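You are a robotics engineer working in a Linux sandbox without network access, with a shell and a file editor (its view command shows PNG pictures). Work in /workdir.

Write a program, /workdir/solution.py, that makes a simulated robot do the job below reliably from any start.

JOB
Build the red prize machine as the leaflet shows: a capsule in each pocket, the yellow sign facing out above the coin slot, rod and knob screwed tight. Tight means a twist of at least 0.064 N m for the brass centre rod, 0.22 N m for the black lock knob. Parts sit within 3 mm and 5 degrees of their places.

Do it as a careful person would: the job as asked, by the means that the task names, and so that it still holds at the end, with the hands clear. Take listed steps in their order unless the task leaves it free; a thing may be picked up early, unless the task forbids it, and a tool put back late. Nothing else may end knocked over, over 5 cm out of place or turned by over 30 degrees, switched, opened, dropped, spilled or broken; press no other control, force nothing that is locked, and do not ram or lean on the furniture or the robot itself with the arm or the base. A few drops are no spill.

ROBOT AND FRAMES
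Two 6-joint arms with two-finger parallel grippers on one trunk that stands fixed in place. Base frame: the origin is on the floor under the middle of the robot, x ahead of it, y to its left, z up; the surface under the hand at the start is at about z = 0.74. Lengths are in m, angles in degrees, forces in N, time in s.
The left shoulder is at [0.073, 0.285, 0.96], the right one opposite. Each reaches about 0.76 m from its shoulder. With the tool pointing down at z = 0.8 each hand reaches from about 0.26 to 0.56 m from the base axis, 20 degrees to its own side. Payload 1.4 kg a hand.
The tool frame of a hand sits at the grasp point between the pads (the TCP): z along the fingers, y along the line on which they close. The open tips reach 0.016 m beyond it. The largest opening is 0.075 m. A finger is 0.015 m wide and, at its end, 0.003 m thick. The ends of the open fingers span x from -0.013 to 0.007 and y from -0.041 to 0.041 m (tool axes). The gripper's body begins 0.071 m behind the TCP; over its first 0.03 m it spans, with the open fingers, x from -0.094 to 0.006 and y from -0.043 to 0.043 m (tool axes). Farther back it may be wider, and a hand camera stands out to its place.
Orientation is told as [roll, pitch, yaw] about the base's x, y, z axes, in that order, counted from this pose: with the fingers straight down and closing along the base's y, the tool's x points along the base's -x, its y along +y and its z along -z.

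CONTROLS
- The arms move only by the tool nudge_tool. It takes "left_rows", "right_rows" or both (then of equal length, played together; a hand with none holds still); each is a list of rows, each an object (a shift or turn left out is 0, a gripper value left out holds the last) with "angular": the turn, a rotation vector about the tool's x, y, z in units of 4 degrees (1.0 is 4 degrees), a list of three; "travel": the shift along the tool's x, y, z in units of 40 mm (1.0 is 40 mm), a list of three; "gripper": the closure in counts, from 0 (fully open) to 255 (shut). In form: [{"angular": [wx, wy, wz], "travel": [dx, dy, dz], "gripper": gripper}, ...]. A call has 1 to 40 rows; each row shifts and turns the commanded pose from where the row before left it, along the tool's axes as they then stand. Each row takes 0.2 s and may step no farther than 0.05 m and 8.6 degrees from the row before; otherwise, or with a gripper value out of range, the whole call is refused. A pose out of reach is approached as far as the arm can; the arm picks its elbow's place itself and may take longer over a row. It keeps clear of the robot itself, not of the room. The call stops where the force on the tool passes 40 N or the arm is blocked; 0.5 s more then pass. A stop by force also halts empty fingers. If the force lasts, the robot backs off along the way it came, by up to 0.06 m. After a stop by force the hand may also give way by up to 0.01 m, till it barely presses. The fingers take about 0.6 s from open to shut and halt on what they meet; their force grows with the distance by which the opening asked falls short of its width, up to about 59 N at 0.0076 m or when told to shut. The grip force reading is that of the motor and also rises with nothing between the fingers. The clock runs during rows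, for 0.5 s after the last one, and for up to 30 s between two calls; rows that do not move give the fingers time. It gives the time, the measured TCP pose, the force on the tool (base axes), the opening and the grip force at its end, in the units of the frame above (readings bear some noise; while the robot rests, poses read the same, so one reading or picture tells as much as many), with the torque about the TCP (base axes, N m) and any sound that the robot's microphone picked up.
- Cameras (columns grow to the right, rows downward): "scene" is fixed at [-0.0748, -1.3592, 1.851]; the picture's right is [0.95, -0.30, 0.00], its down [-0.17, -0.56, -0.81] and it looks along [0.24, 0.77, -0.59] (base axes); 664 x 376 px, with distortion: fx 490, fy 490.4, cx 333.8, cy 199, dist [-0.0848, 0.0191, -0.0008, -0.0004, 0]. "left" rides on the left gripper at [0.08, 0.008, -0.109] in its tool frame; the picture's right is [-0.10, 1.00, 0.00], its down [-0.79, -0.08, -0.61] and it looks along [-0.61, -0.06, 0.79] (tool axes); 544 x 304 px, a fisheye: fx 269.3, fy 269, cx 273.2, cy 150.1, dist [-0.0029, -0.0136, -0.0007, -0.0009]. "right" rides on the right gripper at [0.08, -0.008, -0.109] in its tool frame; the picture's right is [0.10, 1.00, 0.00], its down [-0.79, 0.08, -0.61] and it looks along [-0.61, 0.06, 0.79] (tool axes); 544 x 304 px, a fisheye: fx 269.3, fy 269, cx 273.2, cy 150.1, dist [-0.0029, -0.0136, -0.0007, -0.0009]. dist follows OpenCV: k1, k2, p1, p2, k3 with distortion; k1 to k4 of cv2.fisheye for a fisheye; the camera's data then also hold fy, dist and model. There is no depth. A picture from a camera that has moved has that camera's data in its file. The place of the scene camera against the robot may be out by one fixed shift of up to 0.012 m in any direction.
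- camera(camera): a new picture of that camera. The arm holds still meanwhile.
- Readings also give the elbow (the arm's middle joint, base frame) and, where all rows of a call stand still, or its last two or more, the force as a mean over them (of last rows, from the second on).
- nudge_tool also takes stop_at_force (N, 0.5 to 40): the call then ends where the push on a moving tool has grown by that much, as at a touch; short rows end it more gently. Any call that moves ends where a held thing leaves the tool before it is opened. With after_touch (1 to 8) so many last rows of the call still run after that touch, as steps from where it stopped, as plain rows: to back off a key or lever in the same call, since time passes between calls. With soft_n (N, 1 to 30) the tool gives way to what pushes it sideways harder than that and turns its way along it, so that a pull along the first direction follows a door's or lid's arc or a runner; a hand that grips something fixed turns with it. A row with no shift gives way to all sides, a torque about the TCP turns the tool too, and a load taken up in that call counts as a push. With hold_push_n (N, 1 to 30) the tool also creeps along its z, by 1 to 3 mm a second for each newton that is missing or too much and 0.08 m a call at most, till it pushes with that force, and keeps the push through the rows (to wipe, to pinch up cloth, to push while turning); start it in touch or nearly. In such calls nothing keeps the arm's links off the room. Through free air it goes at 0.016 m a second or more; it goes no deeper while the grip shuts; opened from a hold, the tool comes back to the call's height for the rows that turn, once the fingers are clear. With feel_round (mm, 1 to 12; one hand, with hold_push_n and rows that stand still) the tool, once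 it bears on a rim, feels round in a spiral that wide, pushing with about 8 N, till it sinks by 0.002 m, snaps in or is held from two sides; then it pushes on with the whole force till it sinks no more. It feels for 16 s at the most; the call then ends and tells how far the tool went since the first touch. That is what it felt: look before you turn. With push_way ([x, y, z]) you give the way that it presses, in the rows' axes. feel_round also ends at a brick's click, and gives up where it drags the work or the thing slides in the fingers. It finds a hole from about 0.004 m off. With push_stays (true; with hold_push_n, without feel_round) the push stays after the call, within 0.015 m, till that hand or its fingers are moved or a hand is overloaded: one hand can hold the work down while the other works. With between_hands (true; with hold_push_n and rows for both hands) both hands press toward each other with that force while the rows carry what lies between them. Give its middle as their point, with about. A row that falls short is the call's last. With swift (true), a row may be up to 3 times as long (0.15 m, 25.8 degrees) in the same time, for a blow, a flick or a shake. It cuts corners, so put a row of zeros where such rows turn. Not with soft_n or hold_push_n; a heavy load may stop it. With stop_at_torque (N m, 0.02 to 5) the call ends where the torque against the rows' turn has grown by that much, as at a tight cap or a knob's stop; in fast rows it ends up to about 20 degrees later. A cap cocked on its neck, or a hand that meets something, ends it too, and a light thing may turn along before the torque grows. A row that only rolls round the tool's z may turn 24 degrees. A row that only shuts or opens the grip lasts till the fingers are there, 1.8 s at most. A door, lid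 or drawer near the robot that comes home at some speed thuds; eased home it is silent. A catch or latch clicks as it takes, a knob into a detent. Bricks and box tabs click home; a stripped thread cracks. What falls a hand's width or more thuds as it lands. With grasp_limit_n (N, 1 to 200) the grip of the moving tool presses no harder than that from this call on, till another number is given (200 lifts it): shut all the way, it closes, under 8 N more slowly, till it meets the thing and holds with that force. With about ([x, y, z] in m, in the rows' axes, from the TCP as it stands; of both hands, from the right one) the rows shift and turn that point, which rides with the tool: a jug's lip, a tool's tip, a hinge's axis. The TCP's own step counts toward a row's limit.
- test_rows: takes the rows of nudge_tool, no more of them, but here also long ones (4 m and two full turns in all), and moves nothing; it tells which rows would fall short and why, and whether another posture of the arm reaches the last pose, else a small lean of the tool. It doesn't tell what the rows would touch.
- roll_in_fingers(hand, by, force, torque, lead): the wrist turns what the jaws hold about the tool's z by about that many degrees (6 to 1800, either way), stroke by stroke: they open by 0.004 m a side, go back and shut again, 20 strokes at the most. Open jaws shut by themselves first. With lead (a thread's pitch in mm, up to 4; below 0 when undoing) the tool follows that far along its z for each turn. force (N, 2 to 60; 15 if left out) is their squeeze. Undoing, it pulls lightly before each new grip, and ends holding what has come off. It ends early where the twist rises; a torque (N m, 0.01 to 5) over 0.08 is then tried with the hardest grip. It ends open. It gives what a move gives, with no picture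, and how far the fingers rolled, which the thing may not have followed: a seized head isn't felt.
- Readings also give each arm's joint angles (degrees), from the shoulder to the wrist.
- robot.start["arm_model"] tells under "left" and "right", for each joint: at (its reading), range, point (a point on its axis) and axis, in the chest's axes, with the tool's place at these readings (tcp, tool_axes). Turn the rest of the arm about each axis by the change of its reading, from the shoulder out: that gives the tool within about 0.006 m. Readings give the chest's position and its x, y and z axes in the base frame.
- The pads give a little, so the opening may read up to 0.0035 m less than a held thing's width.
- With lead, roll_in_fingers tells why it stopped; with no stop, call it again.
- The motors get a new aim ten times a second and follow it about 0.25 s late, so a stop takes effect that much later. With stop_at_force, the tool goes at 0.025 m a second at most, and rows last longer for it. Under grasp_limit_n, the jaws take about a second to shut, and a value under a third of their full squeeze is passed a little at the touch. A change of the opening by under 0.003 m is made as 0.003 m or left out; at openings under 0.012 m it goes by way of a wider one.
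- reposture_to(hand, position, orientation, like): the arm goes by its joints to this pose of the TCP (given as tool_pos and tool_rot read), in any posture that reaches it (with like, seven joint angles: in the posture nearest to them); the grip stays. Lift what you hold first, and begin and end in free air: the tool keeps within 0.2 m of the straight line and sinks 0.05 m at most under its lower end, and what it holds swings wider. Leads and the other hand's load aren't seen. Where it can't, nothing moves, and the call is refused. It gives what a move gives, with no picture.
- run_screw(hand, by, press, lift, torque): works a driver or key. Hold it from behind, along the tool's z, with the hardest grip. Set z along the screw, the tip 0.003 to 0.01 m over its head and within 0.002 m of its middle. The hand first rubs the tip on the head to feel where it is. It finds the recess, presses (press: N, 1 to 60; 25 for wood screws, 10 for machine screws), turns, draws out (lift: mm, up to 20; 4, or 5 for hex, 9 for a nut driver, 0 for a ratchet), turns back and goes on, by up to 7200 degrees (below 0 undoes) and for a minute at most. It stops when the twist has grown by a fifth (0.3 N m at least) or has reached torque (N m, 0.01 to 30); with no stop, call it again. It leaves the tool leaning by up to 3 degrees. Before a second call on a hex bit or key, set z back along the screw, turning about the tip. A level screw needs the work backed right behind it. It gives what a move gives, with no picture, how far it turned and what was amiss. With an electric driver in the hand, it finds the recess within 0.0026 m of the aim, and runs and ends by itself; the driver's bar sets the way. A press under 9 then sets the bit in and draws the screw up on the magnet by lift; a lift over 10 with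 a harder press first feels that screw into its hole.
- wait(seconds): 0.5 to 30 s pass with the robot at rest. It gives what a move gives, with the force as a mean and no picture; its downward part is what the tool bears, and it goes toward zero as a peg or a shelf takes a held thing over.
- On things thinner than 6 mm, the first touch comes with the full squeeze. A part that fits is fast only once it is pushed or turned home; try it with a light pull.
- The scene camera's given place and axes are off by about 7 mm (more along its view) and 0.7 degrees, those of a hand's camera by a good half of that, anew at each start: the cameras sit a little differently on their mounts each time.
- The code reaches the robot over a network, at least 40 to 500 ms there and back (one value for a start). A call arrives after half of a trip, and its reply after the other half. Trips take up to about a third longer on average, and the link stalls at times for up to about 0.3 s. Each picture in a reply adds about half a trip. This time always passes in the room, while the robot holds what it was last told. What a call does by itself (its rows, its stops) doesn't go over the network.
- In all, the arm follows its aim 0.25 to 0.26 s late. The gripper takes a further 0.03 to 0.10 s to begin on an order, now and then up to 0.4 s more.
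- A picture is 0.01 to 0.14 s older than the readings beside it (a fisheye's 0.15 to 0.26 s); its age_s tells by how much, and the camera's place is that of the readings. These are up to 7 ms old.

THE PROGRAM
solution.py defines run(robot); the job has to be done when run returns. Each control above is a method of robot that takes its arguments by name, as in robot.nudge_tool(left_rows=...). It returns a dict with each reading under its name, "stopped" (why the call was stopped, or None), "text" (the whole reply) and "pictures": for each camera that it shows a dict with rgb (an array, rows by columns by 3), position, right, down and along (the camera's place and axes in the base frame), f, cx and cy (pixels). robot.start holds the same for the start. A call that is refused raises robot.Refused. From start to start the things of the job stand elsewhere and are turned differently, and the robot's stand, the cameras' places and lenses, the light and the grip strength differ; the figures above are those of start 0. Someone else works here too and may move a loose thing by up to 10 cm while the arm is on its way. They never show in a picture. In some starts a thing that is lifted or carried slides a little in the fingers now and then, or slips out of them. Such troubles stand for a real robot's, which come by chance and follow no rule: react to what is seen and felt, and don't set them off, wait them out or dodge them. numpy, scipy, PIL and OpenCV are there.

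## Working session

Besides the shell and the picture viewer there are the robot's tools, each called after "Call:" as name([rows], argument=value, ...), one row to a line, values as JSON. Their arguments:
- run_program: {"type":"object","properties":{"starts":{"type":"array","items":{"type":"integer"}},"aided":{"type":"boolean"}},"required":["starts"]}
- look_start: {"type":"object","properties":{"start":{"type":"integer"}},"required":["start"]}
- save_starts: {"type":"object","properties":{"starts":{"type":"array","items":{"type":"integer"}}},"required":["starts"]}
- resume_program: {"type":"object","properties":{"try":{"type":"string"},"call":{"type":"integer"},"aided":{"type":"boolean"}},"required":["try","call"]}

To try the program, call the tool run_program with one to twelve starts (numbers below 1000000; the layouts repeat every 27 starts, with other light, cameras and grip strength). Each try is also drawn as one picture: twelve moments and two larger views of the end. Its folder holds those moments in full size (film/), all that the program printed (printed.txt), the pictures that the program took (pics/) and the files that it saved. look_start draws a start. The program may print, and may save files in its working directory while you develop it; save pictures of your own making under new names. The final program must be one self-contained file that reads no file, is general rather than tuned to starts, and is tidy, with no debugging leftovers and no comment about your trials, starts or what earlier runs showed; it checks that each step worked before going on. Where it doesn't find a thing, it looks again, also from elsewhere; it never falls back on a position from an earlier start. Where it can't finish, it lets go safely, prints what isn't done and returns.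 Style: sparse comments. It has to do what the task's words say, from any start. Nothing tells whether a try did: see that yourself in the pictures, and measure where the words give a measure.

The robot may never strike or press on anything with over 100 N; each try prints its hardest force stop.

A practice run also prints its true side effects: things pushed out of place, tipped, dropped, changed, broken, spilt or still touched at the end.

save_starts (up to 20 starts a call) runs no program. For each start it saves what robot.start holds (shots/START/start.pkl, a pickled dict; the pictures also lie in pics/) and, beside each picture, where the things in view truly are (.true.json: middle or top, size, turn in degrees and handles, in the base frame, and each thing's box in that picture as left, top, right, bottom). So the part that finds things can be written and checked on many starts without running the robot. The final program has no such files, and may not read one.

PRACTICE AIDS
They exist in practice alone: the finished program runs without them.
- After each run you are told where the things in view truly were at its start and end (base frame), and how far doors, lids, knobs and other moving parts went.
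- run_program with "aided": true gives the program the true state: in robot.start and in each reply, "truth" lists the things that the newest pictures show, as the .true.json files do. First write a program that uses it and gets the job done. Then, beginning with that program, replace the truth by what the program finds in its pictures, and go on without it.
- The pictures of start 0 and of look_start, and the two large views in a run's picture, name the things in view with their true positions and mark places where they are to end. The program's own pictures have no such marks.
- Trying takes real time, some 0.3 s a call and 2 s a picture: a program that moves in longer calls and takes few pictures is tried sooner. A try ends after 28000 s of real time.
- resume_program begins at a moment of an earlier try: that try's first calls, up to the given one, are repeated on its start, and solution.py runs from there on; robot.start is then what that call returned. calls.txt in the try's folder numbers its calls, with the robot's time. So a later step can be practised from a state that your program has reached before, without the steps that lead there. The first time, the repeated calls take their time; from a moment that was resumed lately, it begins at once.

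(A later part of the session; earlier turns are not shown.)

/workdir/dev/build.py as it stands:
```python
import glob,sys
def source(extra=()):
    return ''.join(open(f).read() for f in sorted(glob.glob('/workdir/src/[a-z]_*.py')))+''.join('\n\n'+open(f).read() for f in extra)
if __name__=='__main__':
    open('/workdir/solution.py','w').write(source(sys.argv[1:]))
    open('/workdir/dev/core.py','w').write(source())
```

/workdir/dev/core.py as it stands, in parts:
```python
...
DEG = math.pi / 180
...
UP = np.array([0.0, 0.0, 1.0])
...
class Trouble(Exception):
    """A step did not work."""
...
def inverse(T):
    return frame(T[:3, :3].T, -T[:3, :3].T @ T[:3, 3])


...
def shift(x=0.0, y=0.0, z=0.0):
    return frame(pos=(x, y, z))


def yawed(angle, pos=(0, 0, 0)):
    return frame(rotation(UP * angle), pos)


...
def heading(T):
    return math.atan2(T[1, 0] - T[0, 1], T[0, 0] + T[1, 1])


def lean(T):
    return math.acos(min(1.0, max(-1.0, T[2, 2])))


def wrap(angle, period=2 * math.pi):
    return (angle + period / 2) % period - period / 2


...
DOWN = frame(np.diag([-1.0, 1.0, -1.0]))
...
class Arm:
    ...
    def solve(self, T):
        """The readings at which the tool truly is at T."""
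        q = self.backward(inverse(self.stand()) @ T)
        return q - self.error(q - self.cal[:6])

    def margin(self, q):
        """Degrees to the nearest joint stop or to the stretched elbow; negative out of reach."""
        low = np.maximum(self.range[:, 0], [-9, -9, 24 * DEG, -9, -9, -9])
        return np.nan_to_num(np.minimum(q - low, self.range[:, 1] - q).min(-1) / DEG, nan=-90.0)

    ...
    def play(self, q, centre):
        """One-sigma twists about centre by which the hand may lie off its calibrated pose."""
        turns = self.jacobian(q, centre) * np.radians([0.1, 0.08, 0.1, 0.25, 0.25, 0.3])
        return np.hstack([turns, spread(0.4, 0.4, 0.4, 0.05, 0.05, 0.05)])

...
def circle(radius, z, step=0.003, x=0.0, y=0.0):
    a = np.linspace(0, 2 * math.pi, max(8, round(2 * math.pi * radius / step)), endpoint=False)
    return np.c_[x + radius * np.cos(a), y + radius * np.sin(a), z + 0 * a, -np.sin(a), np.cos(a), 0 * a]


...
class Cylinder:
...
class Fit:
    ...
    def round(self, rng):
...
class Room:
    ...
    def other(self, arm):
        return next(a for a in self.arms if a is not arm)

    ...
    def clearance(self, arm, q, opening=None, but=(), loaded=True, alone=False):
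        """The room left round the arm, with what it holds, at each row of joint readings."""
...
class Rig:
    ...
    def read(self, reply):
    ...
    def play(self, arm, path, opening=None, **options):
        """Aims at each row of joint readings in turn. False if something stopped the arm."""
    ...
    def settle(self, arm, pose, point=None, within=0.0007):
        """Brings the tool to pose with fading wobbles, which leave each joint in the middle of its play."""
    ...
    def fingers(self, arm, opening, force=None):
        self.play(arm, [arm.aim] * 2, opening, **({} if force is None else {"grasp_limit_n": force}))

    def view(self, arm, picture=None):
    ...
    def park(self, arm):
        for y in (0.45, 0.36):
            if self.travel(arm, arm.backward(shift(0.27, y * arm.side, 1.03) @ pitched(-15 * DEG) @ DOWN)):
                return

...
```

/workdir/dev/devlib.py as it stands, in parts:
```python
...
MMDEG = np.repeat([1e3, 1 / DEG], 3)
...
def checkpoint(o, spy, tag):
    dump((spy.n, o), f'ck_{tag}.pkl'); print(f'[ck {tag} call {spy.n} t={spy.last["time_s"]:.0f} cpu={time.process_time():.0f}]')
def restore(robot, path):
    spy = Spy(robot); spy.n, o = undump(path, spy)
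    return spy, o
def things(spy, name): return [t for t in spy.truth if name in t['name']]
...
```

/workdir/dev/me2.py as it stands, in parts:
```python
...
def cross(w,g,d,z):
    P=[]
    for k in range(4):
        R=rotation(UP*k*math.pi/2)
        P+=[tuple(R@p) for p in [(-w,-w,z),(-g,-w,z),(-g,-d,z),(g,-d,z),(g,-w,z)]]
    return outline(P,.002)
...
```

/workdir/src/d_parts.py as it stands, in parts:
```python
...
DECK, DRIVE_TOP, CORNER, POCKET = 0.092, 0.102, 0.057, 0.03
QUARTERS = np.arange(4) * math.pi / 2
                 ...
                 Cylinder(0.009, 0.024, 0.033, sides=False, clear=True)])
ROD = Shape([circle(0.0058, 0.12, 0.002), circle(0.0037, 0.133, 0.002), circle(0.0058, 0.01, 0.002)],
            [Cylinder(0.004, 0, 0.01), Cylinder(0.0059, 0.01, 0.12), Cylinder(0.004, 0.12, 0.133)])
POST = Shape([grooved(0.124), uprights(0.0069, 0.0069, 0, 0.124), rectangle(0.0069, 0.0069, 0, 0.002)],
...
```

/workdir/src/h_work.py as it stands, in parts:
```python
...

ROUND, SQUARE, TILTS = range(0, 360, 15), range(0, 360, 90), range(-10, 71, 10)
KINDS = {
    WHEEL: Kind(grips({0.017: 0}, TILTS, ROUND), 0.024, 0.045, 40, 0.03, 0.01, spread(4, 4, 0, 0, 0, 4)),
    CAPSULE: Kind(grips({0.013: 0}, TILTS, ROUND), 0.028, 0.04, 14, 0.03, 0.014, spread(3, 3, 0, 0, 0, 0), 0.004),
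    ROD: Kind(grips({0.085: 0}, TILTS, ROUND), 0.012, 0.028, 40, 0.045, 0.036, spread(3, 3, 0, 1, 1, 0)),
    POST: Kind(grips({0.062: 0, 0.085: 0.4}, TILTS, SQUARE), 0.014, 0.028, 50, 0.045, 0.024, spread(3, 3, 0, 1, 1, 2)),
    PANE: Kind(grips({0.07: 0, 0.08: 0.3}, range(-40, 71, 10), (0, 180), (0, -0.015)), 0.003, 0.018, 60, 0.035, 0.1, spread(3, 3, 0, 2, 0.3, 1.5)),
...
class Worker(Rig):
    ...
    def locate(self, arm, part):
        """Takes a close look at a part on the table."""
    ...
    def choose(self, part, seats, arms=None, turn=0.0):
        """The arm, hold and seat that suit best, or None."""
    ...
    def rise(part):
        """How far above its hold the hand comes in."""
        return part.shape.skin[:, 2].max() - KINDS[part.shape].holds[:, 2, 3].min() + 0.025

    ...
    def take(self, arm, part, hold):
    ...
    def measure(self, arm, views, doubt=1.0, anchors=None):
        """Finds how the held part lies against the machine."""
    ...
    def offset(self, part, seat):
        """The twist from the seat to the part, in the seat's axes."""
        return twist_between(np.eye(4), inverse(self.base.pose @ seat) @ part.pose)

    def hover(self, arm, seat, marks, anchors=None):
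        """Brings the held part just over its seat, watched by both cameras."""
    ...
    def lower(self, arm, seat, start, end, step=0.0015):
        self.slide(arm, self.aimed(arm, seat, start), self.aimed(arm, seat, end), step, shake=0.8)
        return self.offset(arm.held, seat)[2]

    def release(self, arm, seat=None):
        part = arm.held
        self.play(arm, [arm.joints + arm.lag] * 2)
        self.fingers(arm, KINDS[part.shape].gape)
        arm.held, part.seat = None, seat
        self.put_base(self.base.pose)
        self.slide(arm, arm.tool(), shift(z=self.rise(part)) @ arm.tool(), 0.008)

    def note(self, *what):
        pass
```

Call:
resume_program(try="013_start0", call=207, aided=true)

```text
start 0: the program ran to its end; ended at 740 s after 88 calls; force stops 0; side effects: pm rod is still touched; picture: runs/014_start0/film.png
truly, at the start (base frame, m): prize machine base middle [0.36, -0.057, 0.791], turned -20.0 degrees; pocket wheel middle [0.53, 0.053, 0.758], turned -73.0 degrees; yellow capsule middle [0.265, 0.257, 0.76], turned -61.0 degrees; yellow capsule middle [0.288, 0.216, 0.76], turned -61.0 degrees; yellow capsule middle [0.311, 0.175, 0.76], turned -61.0 degrees; yellow capsule middle [0.334, 0.134, 0.76], turned -61.0 degrees; corner post middle [0.311, -0.196, 0.807], turned -90.0 degrees; corner post middle [0.311, -0.232, 0.807], turned -90.0 degrees; corner post middle [0.311, -0.268, 0.807], turned -90.0 degrees; corner post middle [0.311, -0.304, 0.807], turned -90.0 degrees; sign pane middle [0.523, -0.191, 0.795], turned -118.0 degrees; plain pane middle [0.554, -0.207, 0.795], turned -118.0 degrees; plain pane middle [0.586, -0.224, 0.795], turned -118.0 degrees; plain pane middle [0.618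, -0.241, 0.795], turned -118.0 degrees; prize machine lid middle [0.503, 0.358, 0.754], turned -21.0 degrees; brass centre rod middle [0.311, -0.34, 0.811], turned -90.0 degrees
truly, at the end (base frame, m): prize machine base middle [0.36, -0.057, 0.791], turned -20.0 degrees; pocket wheel middle [0.364, -0.046, 0.85], turned -110.0 degrees; yellow capsule middle [0.355, -0.074, 0.848], turned -50.0 degrees; yellow capsule middle [0.373, -0.018, 0.848], turned -65.0 degrees; yellow capsule middle [0.392, -0.057, 0.848], turned -155.0 degrees; yellow capsule middle [0.337, -0.037, 0.848], turned -65.0 degrees; corner post middle [0.311, -0.196, 0.807], turned -90.0 degrees; corner post middle [0.311, -0.232, 0.807], turned -90.0 degrees; corner post middle [0.311, -0.268, 0.807], turned -90.0 degrees; corner post middle [0.311, -0.304, 0.807], turned -90.0 degrees; sign pane middle [0.523, -0.191, 0.795], turned -118.0 degrees; plain pane middle [0.554, -0.207, 0.795], turned -118.0 degrees; plain pane middle [0.586, -0.224, 0.795], turned -118.0 degrees; plain pane middle [0.618, -0.241, 0.795], turned -118.0 degrees; prize machine lid middle [0.503, 0.358, 0.754], turned -21.0 degrees; brass centre rod middle [0.364, -0.046, 0.904], turned -8.0 degrees
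margin [[-180. -165. -150. -135. -120. -105.  -90.  -75.  -60.  -45.  -30.  -15.    0.   15.   30.   45.   60.   75.   90.  105.  120.  135.  150.  165.  180.]
 [ -23.   -9.    0.    8.   15.   22.   28.   33.   35.   36.   36.   33.   28.   22.   15.    8.    0.   -6.  -19.  -33.  -46.  -64.  -51.  -38.  -23.]
 [  16.   36.   34.   31.   28.   25.   23.   22.   22.   23.   24.   26.   29.   32.   29.   26.   24.   22.   22.   22.   17.  -10.  -23.  -11.   16.]]
start true 71.0 [364. -46. 908.] [0.842, 0.975] 0 tool yaw 0.0 z 0.0 F [ 1.6 -0.4  4.9] M [-0.11, 0.28, 0.03] 0.0112 36.7
{'name': 'brass centre rod', 'centre': [0.364, -0.046, 0.908], 'size': [0.012, 0.012, 0.133], 'yaw': 71.0, 'tilt': 0, 'foot_top_z': [0.842, 0.975]}
turn 0 true 11.0 [364. -46. 908.] [0.841, 0.974] 0 tool yaw -59.9 z -0.0 F [-0.5 -1.9  0.2] M [0.0, -0.02, 0.01] 0.0112 36.3
turn 1 true -88.0 [364. -46. 908.] [0.841, 0.974] 0 tool yaw -59.4 z 2.3 F [-0.5 -1.   0.4] M [0.09, -0.06, -0.02] 0.0113 18.2
turn 2 true 172.0 [364. -46. 907.] [0.841, 0.974] 0 tool yaw -59.7 z 1.6 F [-0.4 -0.9  0.2] M [0.1, -0.02, 0.02] 0.0115 15.8
turn 3 true 74.0 [364. -46. 907.] [0.84, 0.973] 0 tool yaw -59.5 z 1.4 F [-0.6 -2.9  1.9] M [0.05, 0.05, 0.04] 0.0115 14.5
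turn 4 true -27.0 [364. -46. 907.] [0.84, 0.973] 0 tool yaw -59.5 z 0.5 F [-1.6 -1.   0.9] M [0.07, -0.04, 0.01] 0.0115 14.0
turn 5 true -127.0 [364. -46. 906.] [0.84, 0.973] 0 tool yaw -59.7 z 0.3 F [-0.2 -0.8  0.2] M [0.09, 0.03, 0.0] 0.0113 13.3
turn 6 true 132.0 [364. -46. 906.] [0.839, 0.972] 0 tool yaw -59.6 z 0.1 F [ 0.2 -1.5  0.7] M [-0.04, 0.06, 0.0] 0.0115 15.0
turn 7 true 33.0 [364. -46. 905.] [0.839, 0.972] 0 tool yaw -59.9 z -0.0 F [ 0.  -2.   0.4] M [0.11, 0.07, 0.03] 0.0113 15.5
turn 8 true -67.0 [364. -46. 905.] [0.839, 0.972] 0 tool yaw -59.7 z -0.5 F [ 0.1 -1.1  1.4] M [0.03, 0.04, 0.02] 0.0113 15.5
turn 9 true -167.0 [364. -46. 905.] [0.838, 0.971] 0 tool yaw -59.6 z -0.4 F [-0.1 -0.2  3.6] M [0.08, 0.03, 0.02] 0.0115 15.0
turn 10 true 92.0 [364. -46. 904.] [0.838, 0.971] 0 tool yaw -59.5 z 0.6 F [-0.8 -1.   1.8] M [0.01, 0.03, 0.02] 0.0112 22.8
turn 11 true -9.0 [364. -46. 904.] [0.838, 0.971] 0 tool yaw -60.1 z 0.4 F [-1.  -0.5  1.5] M [0.09, 0.07, -0.03] 0.0113 17.0
```

```bash
cd /workdir && cat > dev/x7.py <<'E'
@guarded
def run(robot):
    spy, rig = restore(robot, '/workdir/runs/013_start0/ck_rodin.pkl')
    arm = rig.busy; part = arm.held; seat = rig.seat; other = rig.room.other(arm)
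    B = rig.base.pose
    grip = inverse(B) @ arm.tool()
    def tell(tag):
        rig.view(other); t = things(spy, 'rod')[0]
        tool = inverse(B) @ arm.tool()
        print(tag, 'true', t['yaw'], t['foot_top_z'], 'tool yaw %.1f z %.1f' % (heading(tool @ inverse(grip)) / DEG, (tool[2, 3] - grip[2, 3]) * 1e3), 'F', arm.force, 'M', spy.last[arm.name + '_moment'], spy.last[arm.name + '_grip_force'], (arm.aim - arm.joints) / DEG)
        return t['yaw']
    def sweep(a, b, z, n=None, **kw):
        n = n or int(abs(a - b) / 8) + 1
        path = arm.solve(np.array([B @ yawed(x * DEG, (0, 0, z)) @ grip for x in np.linspace(a, b, n + 1)]))
        return rig.play(arm, np.vstack([path, path[-1]]) + arm.lag, **kw)
    a = 0; last = 71; stuck = 0
    for k in range(24):
        sweep(a, -125, -0.003); yaw = tell(f'turn {k}')
        if k and abs(wrap(yaw - last + 165, 360)) > 15: stuck += 1
        if stuck > 1: break
        last = yaw
        rig.fingers(arm, 0.024); arm.held = None
        sweep(-125, 40, 0); a = 40
        rig.fingers(arm, 0, 8)
        rig.grip = grip
        if k > 8: checkpoint(rig, spy, f'screw{k}')
E
python3 dev/build.py dev/devlib.py dev/x7.py
```

```text
(no output)
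```

Call:
resume_program(try="013_start0", call=207, aided=true)

```text
start 0: the program ran to its end; ended at 721 s after 72 calls; force stops 0; side effects: pm rod is still touched; picture: runs/015_start0/film.png
truly, at the start (base frame, m): prize machine base middle [0.36, -0.057, 0.791], turned -20.0 degrees; pocket wheel middle [0.53, 0.053, 0.758], turned -73.0 degrees; yellow capsule middle [0.265, 0.257, 0.76], turned -61.0 degrees; yellow capsule middle [0.288, 0.216, 0.76], turned -61.0 degrees; yellow capsule middle [0.311, 0.175, 0.76], turned -61.0 degrees; yellow capsule middle [0.334, 0.134, 0.76], turned -61.0 degrees; corner post middle [0.311, -0.196, 0.807], turned -90.0 degrees; corner post middle [0.311, -0.232, 0.807], turned -90.0 degrees; corner post middle [0.311, -0.268, 0.807], turned -90.0 degrees; corner post middle [0.311, -0.304, 0.807], turned -90.0 degrees; sign pane middle [0.523, -0.191, 0.795], turned -118.0 degrees; plain pane middle [0.554, -0.207, 0.795], turned -118.0 degrees; plain pane middle [0.586, -0.224, 0.795], turned -118.0 degrees; plain pane middle [0.618, -0.241, 0.795], turned -118.0 degrees; prize machine lid middle [0.503, 0.358, 0.754], turned -21.0 degrees; brass centre rod middle [0.311, -0.34, 0.811], turned -90.0 degrees
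truly, at the end (base frame, m): prize machine base middle [0.36, -0.057, 0.791], turned -20.0 degrees; pocket wheel middle [0.364, -0.046, 0.85], turned -110.0 degrees; yellow capsule middle [0.355, -0.074, 0.848], turned -50.0 degrees; yellow capsule middle [0.373, -0.018, 0.848], turned -65.0 degrees; yellow capsule middle [0.392, -0.057, 0.848], turned -155.0 degrees; yellow capsule middle [0.337, -0.037, 0.848], turned -65.0 degrees; corner post middle [0.311, -0.196, 0.807], turned -90.0 degrees; corner post middle [0.311, -0.232, 0.807], turned -90.0 degrees; corner post middle [0.311, -0.268, 0.807], turned -90.0 degrees; corner post middle [0.311, -0.304, 0.807], turned -90.0 degrees; sign pane middle [0.523, -0.191, 0.795], turned -118.0 degrees; plain pane middle [0.554, -0.207, 0.795], turned -118.0 degrees; plain pane middle [0.586, -0.224, 0.795], turned -118.0 degrees; plain pane middle [0.618, -0.241, 0.795], turned -118.0 degrees; prize machine lid middle [0.503, 0.358, 0.754], turned -21.0 degrees; brass centre rod middle [0.364, -0.046, 0.901], turned 88.0 degrees
turn 0 true -53.0 [0.841, 0.974] tool yaw -124.8 z -0.2 F [ 0.5 -1.1  0.3] M [-0.02, -0.05, 0.04] 36.0 [ 0.11  0.25 -0.58  0.23  0.    0.19]
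turn 1 true 141.0 [0.841, 0.974] tool yaw -124.7 z 2.7 F [ 0.2 -1.1  0. ] M [-0.12, 0.1, 0.05] 20.9 [ 0.13  0.74 -0.73  0.4  -0.66  0.39]
turn 2 true -26.0 [0.84, 0.973] tool yaw -124.7 z 2.8 F [-0.1 -1.   0.1] M [-0.01, -0.07, 0.04] 21.2 [ 0.17  0.42 -0.21 -0.09 -0.48  0.41]
turn 3 true 170.0 [0.839, 0.972] tool yaw -124.7 z 3.2 F [-1.5 -1.7 -0.6] M [0.03, -0.02, 0.01] 20.8 [ 0.24  0.61 -0.42  0.16 -0.67  0.48]
turn 4 true 5.0 [0.839, 0.972] tool yaw -124.6 z 2.5 F [ 0.1 -0.6  1.8] M [-0.01, 0.05, 0.03] 20.2 [ 0.05  0.66 -0.65  0.29 -0.57  0.37]
turn 5 true -162.0 [0.838, 0.971] tool yaw -125.0 z 3.0 F [-0.6 -1.2  0.2] M [-0.08, 0.03, 0.02] 6.3 [ 0.32  0.84 -0.8   0.46 -0.35  0.25]
turn 6 true 39.0 [0.838, 0.971] tool yaw -124.9 z 2.7 F [-0.7 -1.2 -0.7] M [-0.06, 0.05, 0.03] 5.7 [ 0.18  0.9  -0.94  0.54 -0.45  0.2 ]
turn 7 true -121.0 [0.837, 0.97] tool yaw -124.6 z 3.1 F [-1.4 -1.2  0.2] M [-0.03, 0.03, 0.01] 6.5 [ 0.21  1.05 -1.12  0.8  -0.63  0.51]
turn 8 true 79.0 [0.837, 0.97] tool yaw -124.7 z 2.1 F [-0.8 -0.5 -0.1] M [-0.04, 0.05, 0.03] 5.7 [ 0.22  0.88 -1.07  0.79 -0.44  0.47]
turn 9 true -82.0 [0.836, 0.969] tool yaw -124.7 z 2.9 F [-0.8 -1.  -0.1] M [-0.06, 0.01, -0.01] 5.8 [ 0.13  1.01 -1.1   0.72 -0.54  0.31]
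[ck screw9 call 257 t=662 cpu=1]
turn 10 true 111.0 [0.835, 0.968] tool yaw -124.4 z 1.8 F [-0.1 -0.4 -1.4] M [-0.05, 0.05, 0.01] 6.2 [ 0.29  1.29 -1.75  1.47 -0.41  0.79]
[ck screw10 call 262 t=675 cpu=1]
turn 11 true -50.0 [0.835, 0.968] tool yaw -124.4 z 2.4 F [ 0.7 -1.1  1.5] M [-0.06, 0.05, -0.04] 5.7 [ 0.15  1.24 -1.54  1.17 -0.42  0.69]
[ck screw11 call 267 t=689 cpu=1]
turn 12 true 152.0 [0.834, 0.967] tool yaw -124.9 z 2.0 F [-0.8 -2.9 -0.4] M [-0.04, 0.02, -0.01] 6.2 [ 0.23  1.18 -1.54  1.05 -0.43  0.24]
[ck screw12 call 272 t=702 cpu=1]
turn 13 true 88.0 [0.834, 0.967] tool yaw -124.3 z 2.4 F [-2.  -2.1  0.1] M [-0.02, 0.03, 0.06] 7.7 [ 0.03  1.35 -1.69  1.2  -0.32  0.67]
[ck screw13 call 277 t=716 cpu=1]
turn 14 true 88.0 [0.834, 0.967] tool yaw -124.7 z 2.1 F [ 0.7 -1.6 -0.4] M [-0.1, 0.06, 0.06] 6.3 [ 0.07  1.06 -1.31  0.79 -0.45  0.3 ]
```

```bash
cd /workdir && cat > dev/x8.py <<'E'
@guarded
def run(robot):
    spy, rig = restore(robot, '/workdir/runs/015_start0/ck_screw13.pkl')
    arm = rig.busy; seat = rig.seat; other = rig.room.other(arm)
    B = rig.base.pose; grip = rig.grip
    def tell(tag):
        rig.view(other); t = things(spy, 'rod')[0]
        tool = inverse(B) @ arm.tool()
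        M = np.array(spy.last[arm.name + '_moment']) + np.cross(arm.tool()[:3, 3] - B[:3, 3], arm.force)
        print(tag, 'true', t['yaw'], t['foot_top_z'][0], 'tool yaw %.1f z %.1f' % (heading(tool @ inverse(grip)) / DEG, (tool[2, 3] - grip[2, 3]) * 1e3), 'F', arm.force, 'Mz %.3f' % M[2], spy.last[arm.name + '_grip_force'], arm.opening)
        return t['yaw']
    def sweep(a, b, z, n=None, **kw):
        n = n or int(abs(a - b) / 3) + 1
        path = arm.solve(np.array([B @ yawed(x * DEG, (0, 0, z)) @ grip for x in np.linspace(a, b, n + 1)]))
        return rig.play(arm, np.vstack([path] + [path[-1]] * 4) + arm.lag, **kw)
    a = 40
    for F in (8, 12, 16, 22, 30, 45, 60):
        rig.fingers(arm, 0.024); sweep(a, -10, 0, 12)
        rig.settle(arm, B @ yawed(-10 * DEG) @ grip)
        rig.fingers(arm, 0, F); sweep(-10, -10, 0); tell(f'F{F} shut')
        sweep(-10, -70, 0); tell(f'F{F} turn'); a = -70
E
python3 dev/build.py dev/devlib.py dev/x8.py
```

```text
(no output)
```

Call:
resume_program(try="015_start0", call=277, aided=true)

```text
start 0: the program ran to its end; ended at 924 s after 73 calls; force stops 0; side effects: pm rod is still touched; picture: runs/016_start0/film.png
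truly, at the start (base frame, m): prize machine base middle [0.36, -0.057, 0.791], turned -20.0 degrees; pocket wheel middle [0.53, 0.053, 0.758], turned -73.0 degrees; yellow capsule middle [0.265, 0.257, 0.76], turned -61.0 degrees; yellow capsule middle [0.288, 0.216, 0.76], turned -61.0 degrees; yellow capsule middle [0.311, 0.175, 0.76], turned -61.0 degrees; yellow capsule middle [0.334, 0.134, 0.76], turned -61.0 degrees; corner post middle [0.311, -0.196, 0.807], turned -90.0 degrees; corner post middle [0.311, -0.232, 0.807], turned -90.0 degrees; corner post middle [0.311, -0.268, 0.807], turned -90.0 degrees; corner post middle [0.311, -0.304, 0.807], turned -90.0 degrees; sign pane middle [0.523, -0.191, 0.795], turned -118.0 degrees; plain pane middle [0.554, -0.207, 0.795], turned -118.0 degrees; plain pane middle [0.586, -0.224, 0.795], turned -118.0 degrees; plain pane middle [0.618, -0.241, 0.795], turned -118.0 degrees; prize machine lid middle [0.503, 0.358, 0.754], turned -21.0 degrees; brass centre rod middle [0.311, -0.34, 0.811], turned -90.0 degrees
truly, at the end (base frame, m): prize machine base middle [0.36, -0.057, 0.791], turned -20.0 degrees; pocket wheel middle [0.364, -0.046, 0.85], turned -110.0 degrees; yellow capsule middle [0.355, -0.074, 0.848], turned -50.0 degrees; yellow capsule middle [0.373, -0.018, 0.848], turned -65.0 degrees; yellow capsule middle [0.392, -0.057, 0.848], turned -155.0 degrees; yellow capsule middle [0.337, -0.037, 0.848], turned -65.0 degrees; corner post middle [0.311, -0.196, 0.807], turned -90.0 degrees; corner post middle [0.311, -0.232, 0.807], turned -90.0 degrees; corner post middle [0.311, -0.268, 0.807], turned -90.0 degrees; corner post middle [0.311, -0.304, 0.807], turned -90.0 degrees; sign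 pane middle [0.523, -0.191, 0.795], turned -118.0 degrees; plain pane middle [0.554, -0.207, 0.795], turned -118.0 degrees; plain pane middle [0.586, -0.224, 0.795], turned -118.0 degrees; plain pane middle [0.618, -0.241, 0.795], turned -118.0 degrees; prize machine lid middle [0.503, 0.358, 0.754], turned -21.0 degrees; brass centre rod middle [0.364, -0.046, 0.901], turned 71.0 degrees
F8 shut true 88.0 0.834 tool yaw -10.2 z -0.5 F [0.  0.4 0.2] Mz 0.020 23.7 0.0113
F8 turn true 71.0 0.834 tool yaw -69.2 z -0.5 F [-1.5  0.4  0.3] Mz 0.088 23.4 0.0113
F12 shut true 71.0 0.834 tool yaw -9.9 z -0.6 F [ 1.9  1.5 -0.5] Mz 0.043 12.2 0.0115
F12 turn true 71.0 0.834 tool yaw -69.4 z -0.7 F [-0.6 -0.9  0.9] Mz 0.061 12.2 0.0115
F16 shut true 71.0 0.834 tool yaw -10.0 z 0.9 F [0.1 0.8 0.4] Mz 0.031 14.7 0.0115
F16 turn true 71.0 0.834 tool yaw -69.3 z 0.8 F [ 0.2 -1.4  0.5] Mz 0.082 14.6 0.0115
F22 shut true 71.0 0.834 tool yaw -9.9 z 0.3 F [-0.5  0.3 -0.1] Mz 0.009 23.8 0.0113
F22 turn true 71.0 0.834 tool yaw -69.0 z 0.3 F [-0.5  0.3  0. ] Mz 0.109 24.1 0.0113
F30 shut true 71.0 0.834 tool yaw -10.1 z -0.7 F [ 0.5 -0.2  0. ] Mz 0.021 26.1 0.0112
F30 turn true 71.0 0.834 tool yaw -68.7 z -0.9 F [-0.8 -1.1  0.1] Mz 0.081 26.2 0.0113
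F45 shut true 71.0 0.834 tool yaw -9.8 z -0.6 F [-0.7  0.3  0.9] Mz 0.089 39.5 0.0112
F45 turn true 71.0 0.834 tool yaw -68.9 z -0.7 F [ 0.  -2.1  0. ] Mz 0.043 39.6 0.0112
F60 shut true 71.0 0.834 tool yaw -9.8 z -1.1 F [ 1.3 -0.6  0.9] Mz 0.043 58.9 0.011
F60 turn true 71.0 0.834 tool yaw -69.2 z -1.0 F [-0.3 -1.   0.1] Mz 0.120 59.1 0.011
```

```bash
cd /workdir && cat > dev/x8.py <<'E'
@guarded
def run(robot):
    spy, rig = restore(robot, '/workdir/runs/015_start0/ck_screw11.pkl')
    arm = rig.busy; seat = rig.seat; other = rig.room.other(arm)
    B = rig.base.pose; grip = rig.grip
    def tell(tag):
        rig.view(other); t = things(spy, 'rod')[0]
        tool = inverse(B) @ arm.tool()
        M = np.array(spy.last[arm.name + '_moment']) + np.cross(arm.tool()[:3, 3] - B[:3, 3], arm.force)
        print(tag, 'true', t['yaw'], t['foot_top_z'][0], 'tool yaw %.1f z %.1f' % (heading(tool @ inverse(grip)) / DEG, (tool[2, 3] - grip[2, 3]) * 1e3), 'F', arm.force, 'Mz %.3f' % M[2], spy.last[arm.name + '_grip_force'], arm.opening, 'lag', arm.lag / DEG)
        return t['yaw']
    def sweep(a, b, z, n=None, **kw):
        n = n or int(abs(a - b) / 8) + 1
        path = arm.solve(np.array([B @ yawed(x * DEG, (0, 0, z)) @ grip for x in np.linspace(a, b, n + 1)]))
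        return rig.play(arm, np.vstack([path]) + arm.lag, **kw)
    a = 40
    for F, M in ((40, .1), (40, .1), (40, .1), (40, .2), (40, .3), (40, .45), (20, 0.1), (20, 0.2)):
        rig.fingers(arm, 0.024); sweep(a, 40, 0, 20)
        rig.settle(arm, B @ yawed(40 * DEG) @ grip, within=0.0015)
        rig.fingers(arm, 0, F)
        sweep(40, -125, 0, stop_at_torque=M); tell(f'F{F} M{M} turn'); a = heading(inverse(B) @ arm.tool() @ inverse(grip)) / DEG
E
python3 dev/build.py dev/devlib.py dev/x8.py
```

```text
(no output)
```

Call:
resume_program(try="015_start0", call=267, aided=true)

```text
start 0: the program ran to its end; ended at 835 s after 51 calls; force stops 0; side effects: pm rod is still touched; picture: runs/017_start0/film.png
truly, at the start (base frame, m): prize machine base middle [0.36, -0.057, 0.791], turned -20.0 degrees; pocket wheel middle [0.53, 0.053, 0.758], turned -73.0 degrees; yellow capsule middle [0.265, 0.257, 0.76], turned -61.0 degrees; yellow capsule middle [0.288, 0.216, 0.76], turned -61.0 degrees; yellow capsule middle [0.311, 0.175, 0.76], turned -61.0 degrees; yellow capsule middle [0.334, 0.134, 0.76], turned -61.0 degrees; corner post middle [0.311, -0.196, 0.807], turned -90.0 degrees; corner post middle [0.311, -0.232, 0.807], turned -90.0 degrees; corner post middle [0.311, -0.268, 0.807], turned -90.0 degrees; corner post middle [0.311, -0.304, 0.807], turned -90.0 degrees; sign pane middle [0.523, -0.191, 0.795], turned -118.0 degrees; plain pane middle [0.554, -0.207, 0.795], turned -118.0 degrees; plain pane middle [0.586, -0.224, 0.795], turned -118.0 degrees; plain pane middle [0.618, -0.241, 0.795], turned -118.0 degrees; prize machine lid middle [0.503, 0.358, 0.754], turned -21.0 degrees; brass centre rod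 middle [0.311, -0.34, 0.811], turned -90.0 degrees
truly, at the end (base frame, m): prize machine base middle [0.36, -0.057, 0.791], turned -20.0 degrees; pocket wheel middle [0.364, -0.046, 0.85], turned -110.0 degrees; yellow capsule middle [0.355, -0.074, 0.848], turned -50.0 degrees; yellow capsule middle [0.373, -0.018, 0.848], turned -65.0 degrees; yellow capsule middle [0.392, -0.057, 0.848], turned -155.0 degrees; yellow capsule middle [0.337, -0.037, 0.848], turned -65.0 degrees; corner post middle [0.311, -0.196, 0.807], turned -90.0 degrees; corner post middle [0.311, -0.232, 0.807], turned -90.0 degrees; corner post middle [0.311, -0.268, 0.807], turned -90.0 degrees; corner post middle [0.311, -0.304, 0.807], turned -90.0 degrees; sign pane middle [0.523, -0.191, 0.795], turned -118.0 degrees; plain pane middle [0.554, -0.207, 0.795], turned -118.0 degrees; plain pane middle [0.586, -0.224, 0.795], turned -118.0 degrees; plain pane middle [0.618, -0.241, 0.795], turned -118.0 degrees; prize machine lid middle [0.503, 0.358, 0.754], turned -21.0 degrees; brass centre rod middle [0.364, -0.046, 0.901], turned 71.0 degrees
F40 M0.1 turn true 147.0 0.834 tool yaw -124.8 z -0.4 F [-0.7 -2.3 -1.9] Mz 0.032 37.3 0.0112 lag [ 0.12  0.38 -1.01  0.3   0.13  0.08]
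  #279 nudge_tool stopped in row 14 (right hand): the torque grew by the amount asked; the commanded pose is now the measured one stopped in row 14 (right hand): the torque grew by the amount asked; the commanded pose is now the measured one
F40 M0.1 turn true 75.0 0.834 tool yaw -45.4 z -0.4 F [-0.6 -1.3 -0.2] Mz -0.060 35.8 0.0112 lag [ 0.12  0.38 -1.01  0.3   0.13  0.08]
  #286 nudge_tool stopped in row 5 (right hand): the torque grew by the amount asked; the commanded pose is now the measured one stopped in row 5 (right hand): the torque grew by the amount asked; the commanded pose is now the measured one
F40 M0.1 turn true 72.0 0.834 tool yaw 17.4 z -1.1 F [ 0.6 -0.3  0.8] Mz -0.080 39.3 0.0112 lag [ 0.02  0.01 -0.25  0.02 -0.05  0.25]
  #293 nudge_tool stopped in row 6 (right hand): the torque grew by the amount asked; the commanded pose is now the measured one stopped in row 6 (right hand): the torque grew by the amount asked; the commanded pose is now the measured one
F40 M0.2 turn true 71.0 0.834 tool yaw 14.2 z 0.6 F [ 0.2 -0.8 -0.4] Mz -0.060 36.4 0.0112 lag [ 0.1  -0.26  0.47 -0.53 -0.14  0.56]
F40 M0.3 turn true 71.0 0.834 tool yaw -123.7 z -0.1 F [-1.4 -2.2 -0.5] Mz 0.182 35.5 0.0112 lag [ 0.1  -0.26  0.47 -0.53 -0.14  0.56]
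F40 M0.45 turn true 71.0 0.834 tool yaw -123.6 z 0.3 F [1.5 0.6 2.3] Mz 0.137 35.8 0.0112 lag [ 0.1  -0.26  0.47 -0.53 -0.14  0.56]
  #311 nudge_tool stopped in row 6 (right hand): the torque grew by the amount asked; the commanded pose is now the measured one stopped in row 6 (right hand): the torque grew by the amount asked; the commanded pose is now the measured one
F20 M0.1 turn true 71.0 0.834 tool yaw 14.7 z 0.7 F [-0.7 -1.1 -0.1] Mz -0.029 19.1 0.0113 lag [ 0.1  -0.26  0.47 -0.53 -0.14  0.56]
F20 M0.2 turn true 71.0 0.834 tool yaw -124.6 z 0.1 F [-2.2 -2.1 -0.1] Mz 0.130 16.4 0.0115 lag [ 0.1  -0.26  0.47 -0.53 -0.14  0.56]
```

```bash
cd /workdir && python3 - <<'E'
p='src/d_parts.py'; s=open(p).read()
s=s.replace('''circle(0.0058, 0.01, 0.002)],
            [Cylinder(0.004, 0, 0.01), Cylinder(0.0059, 0.01, 0.12)''','''circle(0.0058, 0.008, 0.002)],
            [Cylinder(0.004, 0, 0.008), Cylinder(0.0059, 0.008, 0.12)''')
open(p,'w').write(s)
p='src/h_work.py'; s=open(p).read()
s=s.replace('''    def note(self, *what):''','''    def sweep(self, arm, grip, start, end, rise=(0, 0), **options):
        """Swings the tool round the machine's axis. Returns the angle reached, and whether that is the end."""
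        count = 2 + int(abs(end - start) / (8 * DEG))
        poses = [self.base.pose @ yawed(a, UP * z) @ grip for a, z in np.linspace((start, rise[0]), (end, rise[1]), count)]
        through = self.play(arm, arm.solve(np.array(poses)) + arm.lag, **options)
        return end + wrap(heading(arm.tool() @ inverse(poses[-1]))), through

    def stroke(self, arm, part, grip):
        """The widest free span of angles round the machine's axis."""
        angles = np.arange(-36, 37) * 5 * DEG
        q = arm.solve(np.array([self.base.pose @ yawed(a) @ grip for a in angles]))
        free = arm.margin(q) > 5
        free[free] = self.room.clearance(arm, q[free], KINDS[part.shape].gape, [part], loaded=False) > 0.002
        low = high = 36
        while low > 0 and free[low - 1] and low > 4:
            low -= 1
        while high < 72 and free[high + 1] and high - low < 34:
            high += 1
        return angles[high], angles[low]

    def screw(self, arm, torque):
        """Turns the held part clockwise, stroke by stroke, till it resists with that torque."""
        part = arm.held
        kind = KINDS[part.shape]
        grip = inverse(self.base.pose) @ arm.tool()
        high, low = self.stroke(arm, part, grip)
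        print('stroke', high / DEG, low / DEG)
        turned = -self.sweep(arm, grip, 0, low, (-0.005, -0.005))[0]
        angle, stops = -turned, 0
        arm.held = None
        while stops < 2:
            if turned > 10 * 2 * math.pi:
                raise Trouble(f"the {part.name} does not come tight")
            sunk = -PITCH * min(turned / (2 * math.pi), 6)
            self.fingers(arm, kind.gape)
            self.sweep(arm, grip, angle, high, (sunk, sunk))
            self.settle(arm, self.base.pose @ yawed(high, UP * sunk) @ grip, within=0.0015)
            self.fingers(arm, 0, kind.force)
            angle, through = self.sweep(arm, grip, high, low, (sunk, sunk - 0.001), stop_at_torque=torque)
            turned += high - angle
            stops = 0 if through else stops + 1
            self.note("stroke", None, None, np.array([turned / DEG / 1000, arm.opening, 0, angle, 0, 0]))
        arm.held = part

    def note(self, *what):''')
s=s.replace('''ROUND, SQUARE, TILTS =''','''PITCH = 0.00125
ROUND, SQUARE, TILTS =''')
open(p,'w').write(s)
E
cat > dev/x9.py <<'E'
@guarded
def run(robot):
    spy, rig = restore(robot, '/workdir/runs/013_start0/ck_rodin.pkl')
    arm = rig.busy
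    rig.park(rig.room.other(arm))
    rig.screw(arm, 0.17)
    rig.release(arm, shift(z=DECK + 0.002))
    checkpoint(rig, spy, 'rod')
    def fetch(part, seats, turn=0):
        arm, hold, seat = rig.choose(part, seats, turn=turn)
        fit = rig.locate(arm, part); rig.note('locate', fit, part)
        arm, hold, seat = rig.choose(part, seats, [arm], turn); print(arm.name, 'tilt', lean(hold @ DOWN) / DEG, hold[:3, 3] * 1e3)
        rig.take(arm, part, hold)
        return arm, seat
    part = rig.P['post'][-1]
    arm, seat = fetch(part, [yawed(a, (CORNER, CORNER, DECK - 0.02)) for a in QUARTERS])
    rig.hover(arm, seat, circle(0.006, 0.03, 0.01)[:, :3])
    rig.seat = seat; rig.busy = arm
    checkpoint(rig, spy, 'posthover')
    h = 0.028
    for k in range(12):
        rig.lower(arm, seat, h, h - 0.005); print('low', round(h - 0.005, 4), rig.offset(part, seat) * MMDEG, arm.force); h -= 0.005
    rig.note('in', rig.measure(arm, [rig.view(arm), rig.view(rig.room.other(arm))], 0.4), part, rig.offset(part, seat))
    checkpoint(rig, spy, 'postin')
E
python3 dev/build.py dev/devlib.py dev/x9.py
```

```text
(no output)
```

Call:
resume_program(try="013_start0", call=207, aided=true)

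```text
start 0: the program ran to its end; ended at 1032 s after 151 calls; force stops 0; side effects: pm post3 is still touched; picture: runs/018_start0/film.png
truly, at the start (base frame, m): prize machine base middle [0.36, -0.057, 0.791], turned -20.0 degrees; pocket wheel middle [0.53, 0.053, 0.758], turned -73.0 degrees; yellow capsule middle [0.265, 0.257, 0.76], turned -61.0 degrees; yellow capsule middle [0.288, 0.216, 0.76], turned -61.0 degrees; yellow capsule middle [0.311, 0.175, 0.76], turned -61.0 degrees; yellow capsule middle [0.334, 0.134, 0.76], turned -61.0 degrees; corner post middle [0.311, -0.196, 0.807], turned -90.0 degrees; corner post middle [0.311, -0.232, 0.807], turned -90.0 degrees; corner post middle [0.311, -0.268, 0.807], turned -90.0 degrees; corner post middle [0.311, -0.304, 0.807], turned -90.0 degrees; sign pane middle [0.523, -0.191, 0.795], turned -118.0 degrees; plain pane middle [0.554, -0.207, 0.795], turned -118.0 degrees; plain pane middle [0.586, -0.224, 0.795], turned -118.0 degrees; plain pane middle [0.618, -0.241, 0.795], turned -118.0 degrees; prize machine lid middle [0.503, 0.358, 0.754], turned -21.0 degrees; brass centre rod middle [0.311, -0.34, 0.811], turned -90.0 degrees
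truly, at the end (base frame, m): prize machine base middle [0.36, -0.057, 0.791], turned -20.0 degrees; pocket wheel middle [0.364, -0.046, 0.85], turned -110.0 degrees; yellow capsule middle [0.355, -0.074, 0.848], turned -50.0 degrees; yellow capsule middle [0.373, -0.018, 0.848], turned -65.0 degrees; yellow capsule middle [0.392, -0.057, 0.848], turned -155.0 degrees; yellow capsule middle [0.337, -0.037, 0.848], turned -65.0 degrees; corner post middle [0.311, -0.196, 0.807], turned -90.0 degrees; corner post middle [0.311, -0.232, 0.807], turned -90.0 degrees; corner post middle [0.311, -0.268, 0.807], turned -90.0 degrees; corner post middle [0.436, -0.012, 0.87], turned 69.0 degrees; sign pane middle [0.523, -0.191, 0.795], turned -118.0 degrees; plain pane middle [0.554, -0.207, 0.795], turned -118.0 degrees; plain pane middle [0.586, -0.224, 0.795], turned -118.0 degrees; plain pane middle [0.618, -0.241, 0.795], turned -118.0 degrees; prize machine lid middle [0.503, 0.358, 0.754], turned -21.0 degrees; brass centre rod middle [0.364, -0.046, 0.901], turned 71.0 degrees
    0.   -139.11    0.      0.  ]
#285 stroke [2516.48   11.2     0.   -138.99    0.      0.  ]
#291 stroke [2685.65   11.2     0.   -139.18    0.      0.  ]
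#296 stroke [2854.89   11.2     0.   -139.24    0.      0.  ]
#301 stroke [3024.01   11.2     0.   -139.12    0.      0.  ]
#306 stroke [3193.24   11.2     0.   -139.23    0.      0.  ]
  #311 nudge_tool stopped in row 4 (right hand): the torque grew by the amount asked; the commanded pose is now the measured one stopped in row 4 (right hand): the torque grew by the amount asked; the commanded pose is now the measured one
#311 stroke [3208.4    11.2     0.     14.85    0.      0.  ]
  #318 nudge_tool stopped in row 4 (right hand): the torque grew by the amount asked; the commanded pose is now the measured one stopped in row 4 (right hand): the torque grew by the amount asked; the commanded pose is now the measured one
#318 stroke [3223.39   11.2     0.     15.      0.      0.  ]
[ck rod call 321 t=946 cpu=1]
#323 locate post 0.91/72 true-mine [0.39 1.62 0.3 ] tilt 0
right tilt 19.999999999999993 [ 0.    0.   79.43]
 take (0.7938216064410109, 75.41305261189602) [-0.16 -0.22  0.14  0.39 -0.22  0.34]
 width 0.0133 [-0.32  0.5   0.33 -0.   -0.07 -0.05]
#335 hover post 0.88/53 0.66/38 [-2.25  1.21 37.37 -0.07 -0.02 -0.09] true-mine [ 0.05  0.33 -1.07] tilt 0
#341 hover post 0.80/48 0.71/41 [ 0.68  1.08 27.86  0.37 -0.38  0.16] true-mine [-0.63  0.95 -0.56] tilt 0
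#344 hover post 0.83/49 0.72/43 [-0.43  0.23 28.28  0.05  0.14  0.13] true-mine [-0.79  0.56  0.02] tilt 1
[ck posthover call 344 t=1012 cpu=3]
low 0.023 [-1.37  0.66 22.05  0.25  0.22  0.08] [-2.  -1.4 -1.4]
low 0.018 [-0.77  0.24 19.41  0.13  0.03  0.06] [ 1.2  0.9 -0.6]
low 0.013 [ 0.09 -0.45 14.29  0.   -0.25  0.04] [ 1.3  0.4 -0.2]
low 0.008 [ 0.16 -0.28 10.29  0.01 -0.25  0.04] [1.8 0.5 0.1]
low 0.003 [ 0.19 -0.2   7.12 -0.   -0.35  0.04] [-0.6 -0.6  0.2]
low -0.002 [-0.14 -0.77  1.33 -0.08 -0.05  0.2 ] [-0.5  0.9 -0.1]
low -0.007 [ 0.23  0.07 -3.6  -0.27 -0.22  0.05] [ 0.4  0.  -0.7]
low -0.012 [ 0.1  -0.2  -4.1  -0.27 -0.22  0.05] [ 0.5 -0.4  4.2]
low -0.017 [ 1.05  0.33 -3.67 -0.5  -0.6   0.2 ] [1.7 2.1 5.9]
low -0.022 [ 0.9   0.05 -3.9  -0.62 -0.79  0.17] [ 1.4 -0.2  8.3]
low -0.027 [ 0.96 -0.25 -4.22 -0.73 -0.98  0.04] [-1.1 -0.8  6.7]
low -0.032 [ 1.34 -0.06 -4.2  -0.74 -1.08  0.05] [-0.8 -1.8 11. ]
#358 in post 0.94/25 0.71/18 [ 1.34 -0.26 -4.14 -0.82 -0.98  0.21] true-mine [-0.35 -0.    0.45] tilt 1
[ck postin call 358 t=1032 cpu=3]
```

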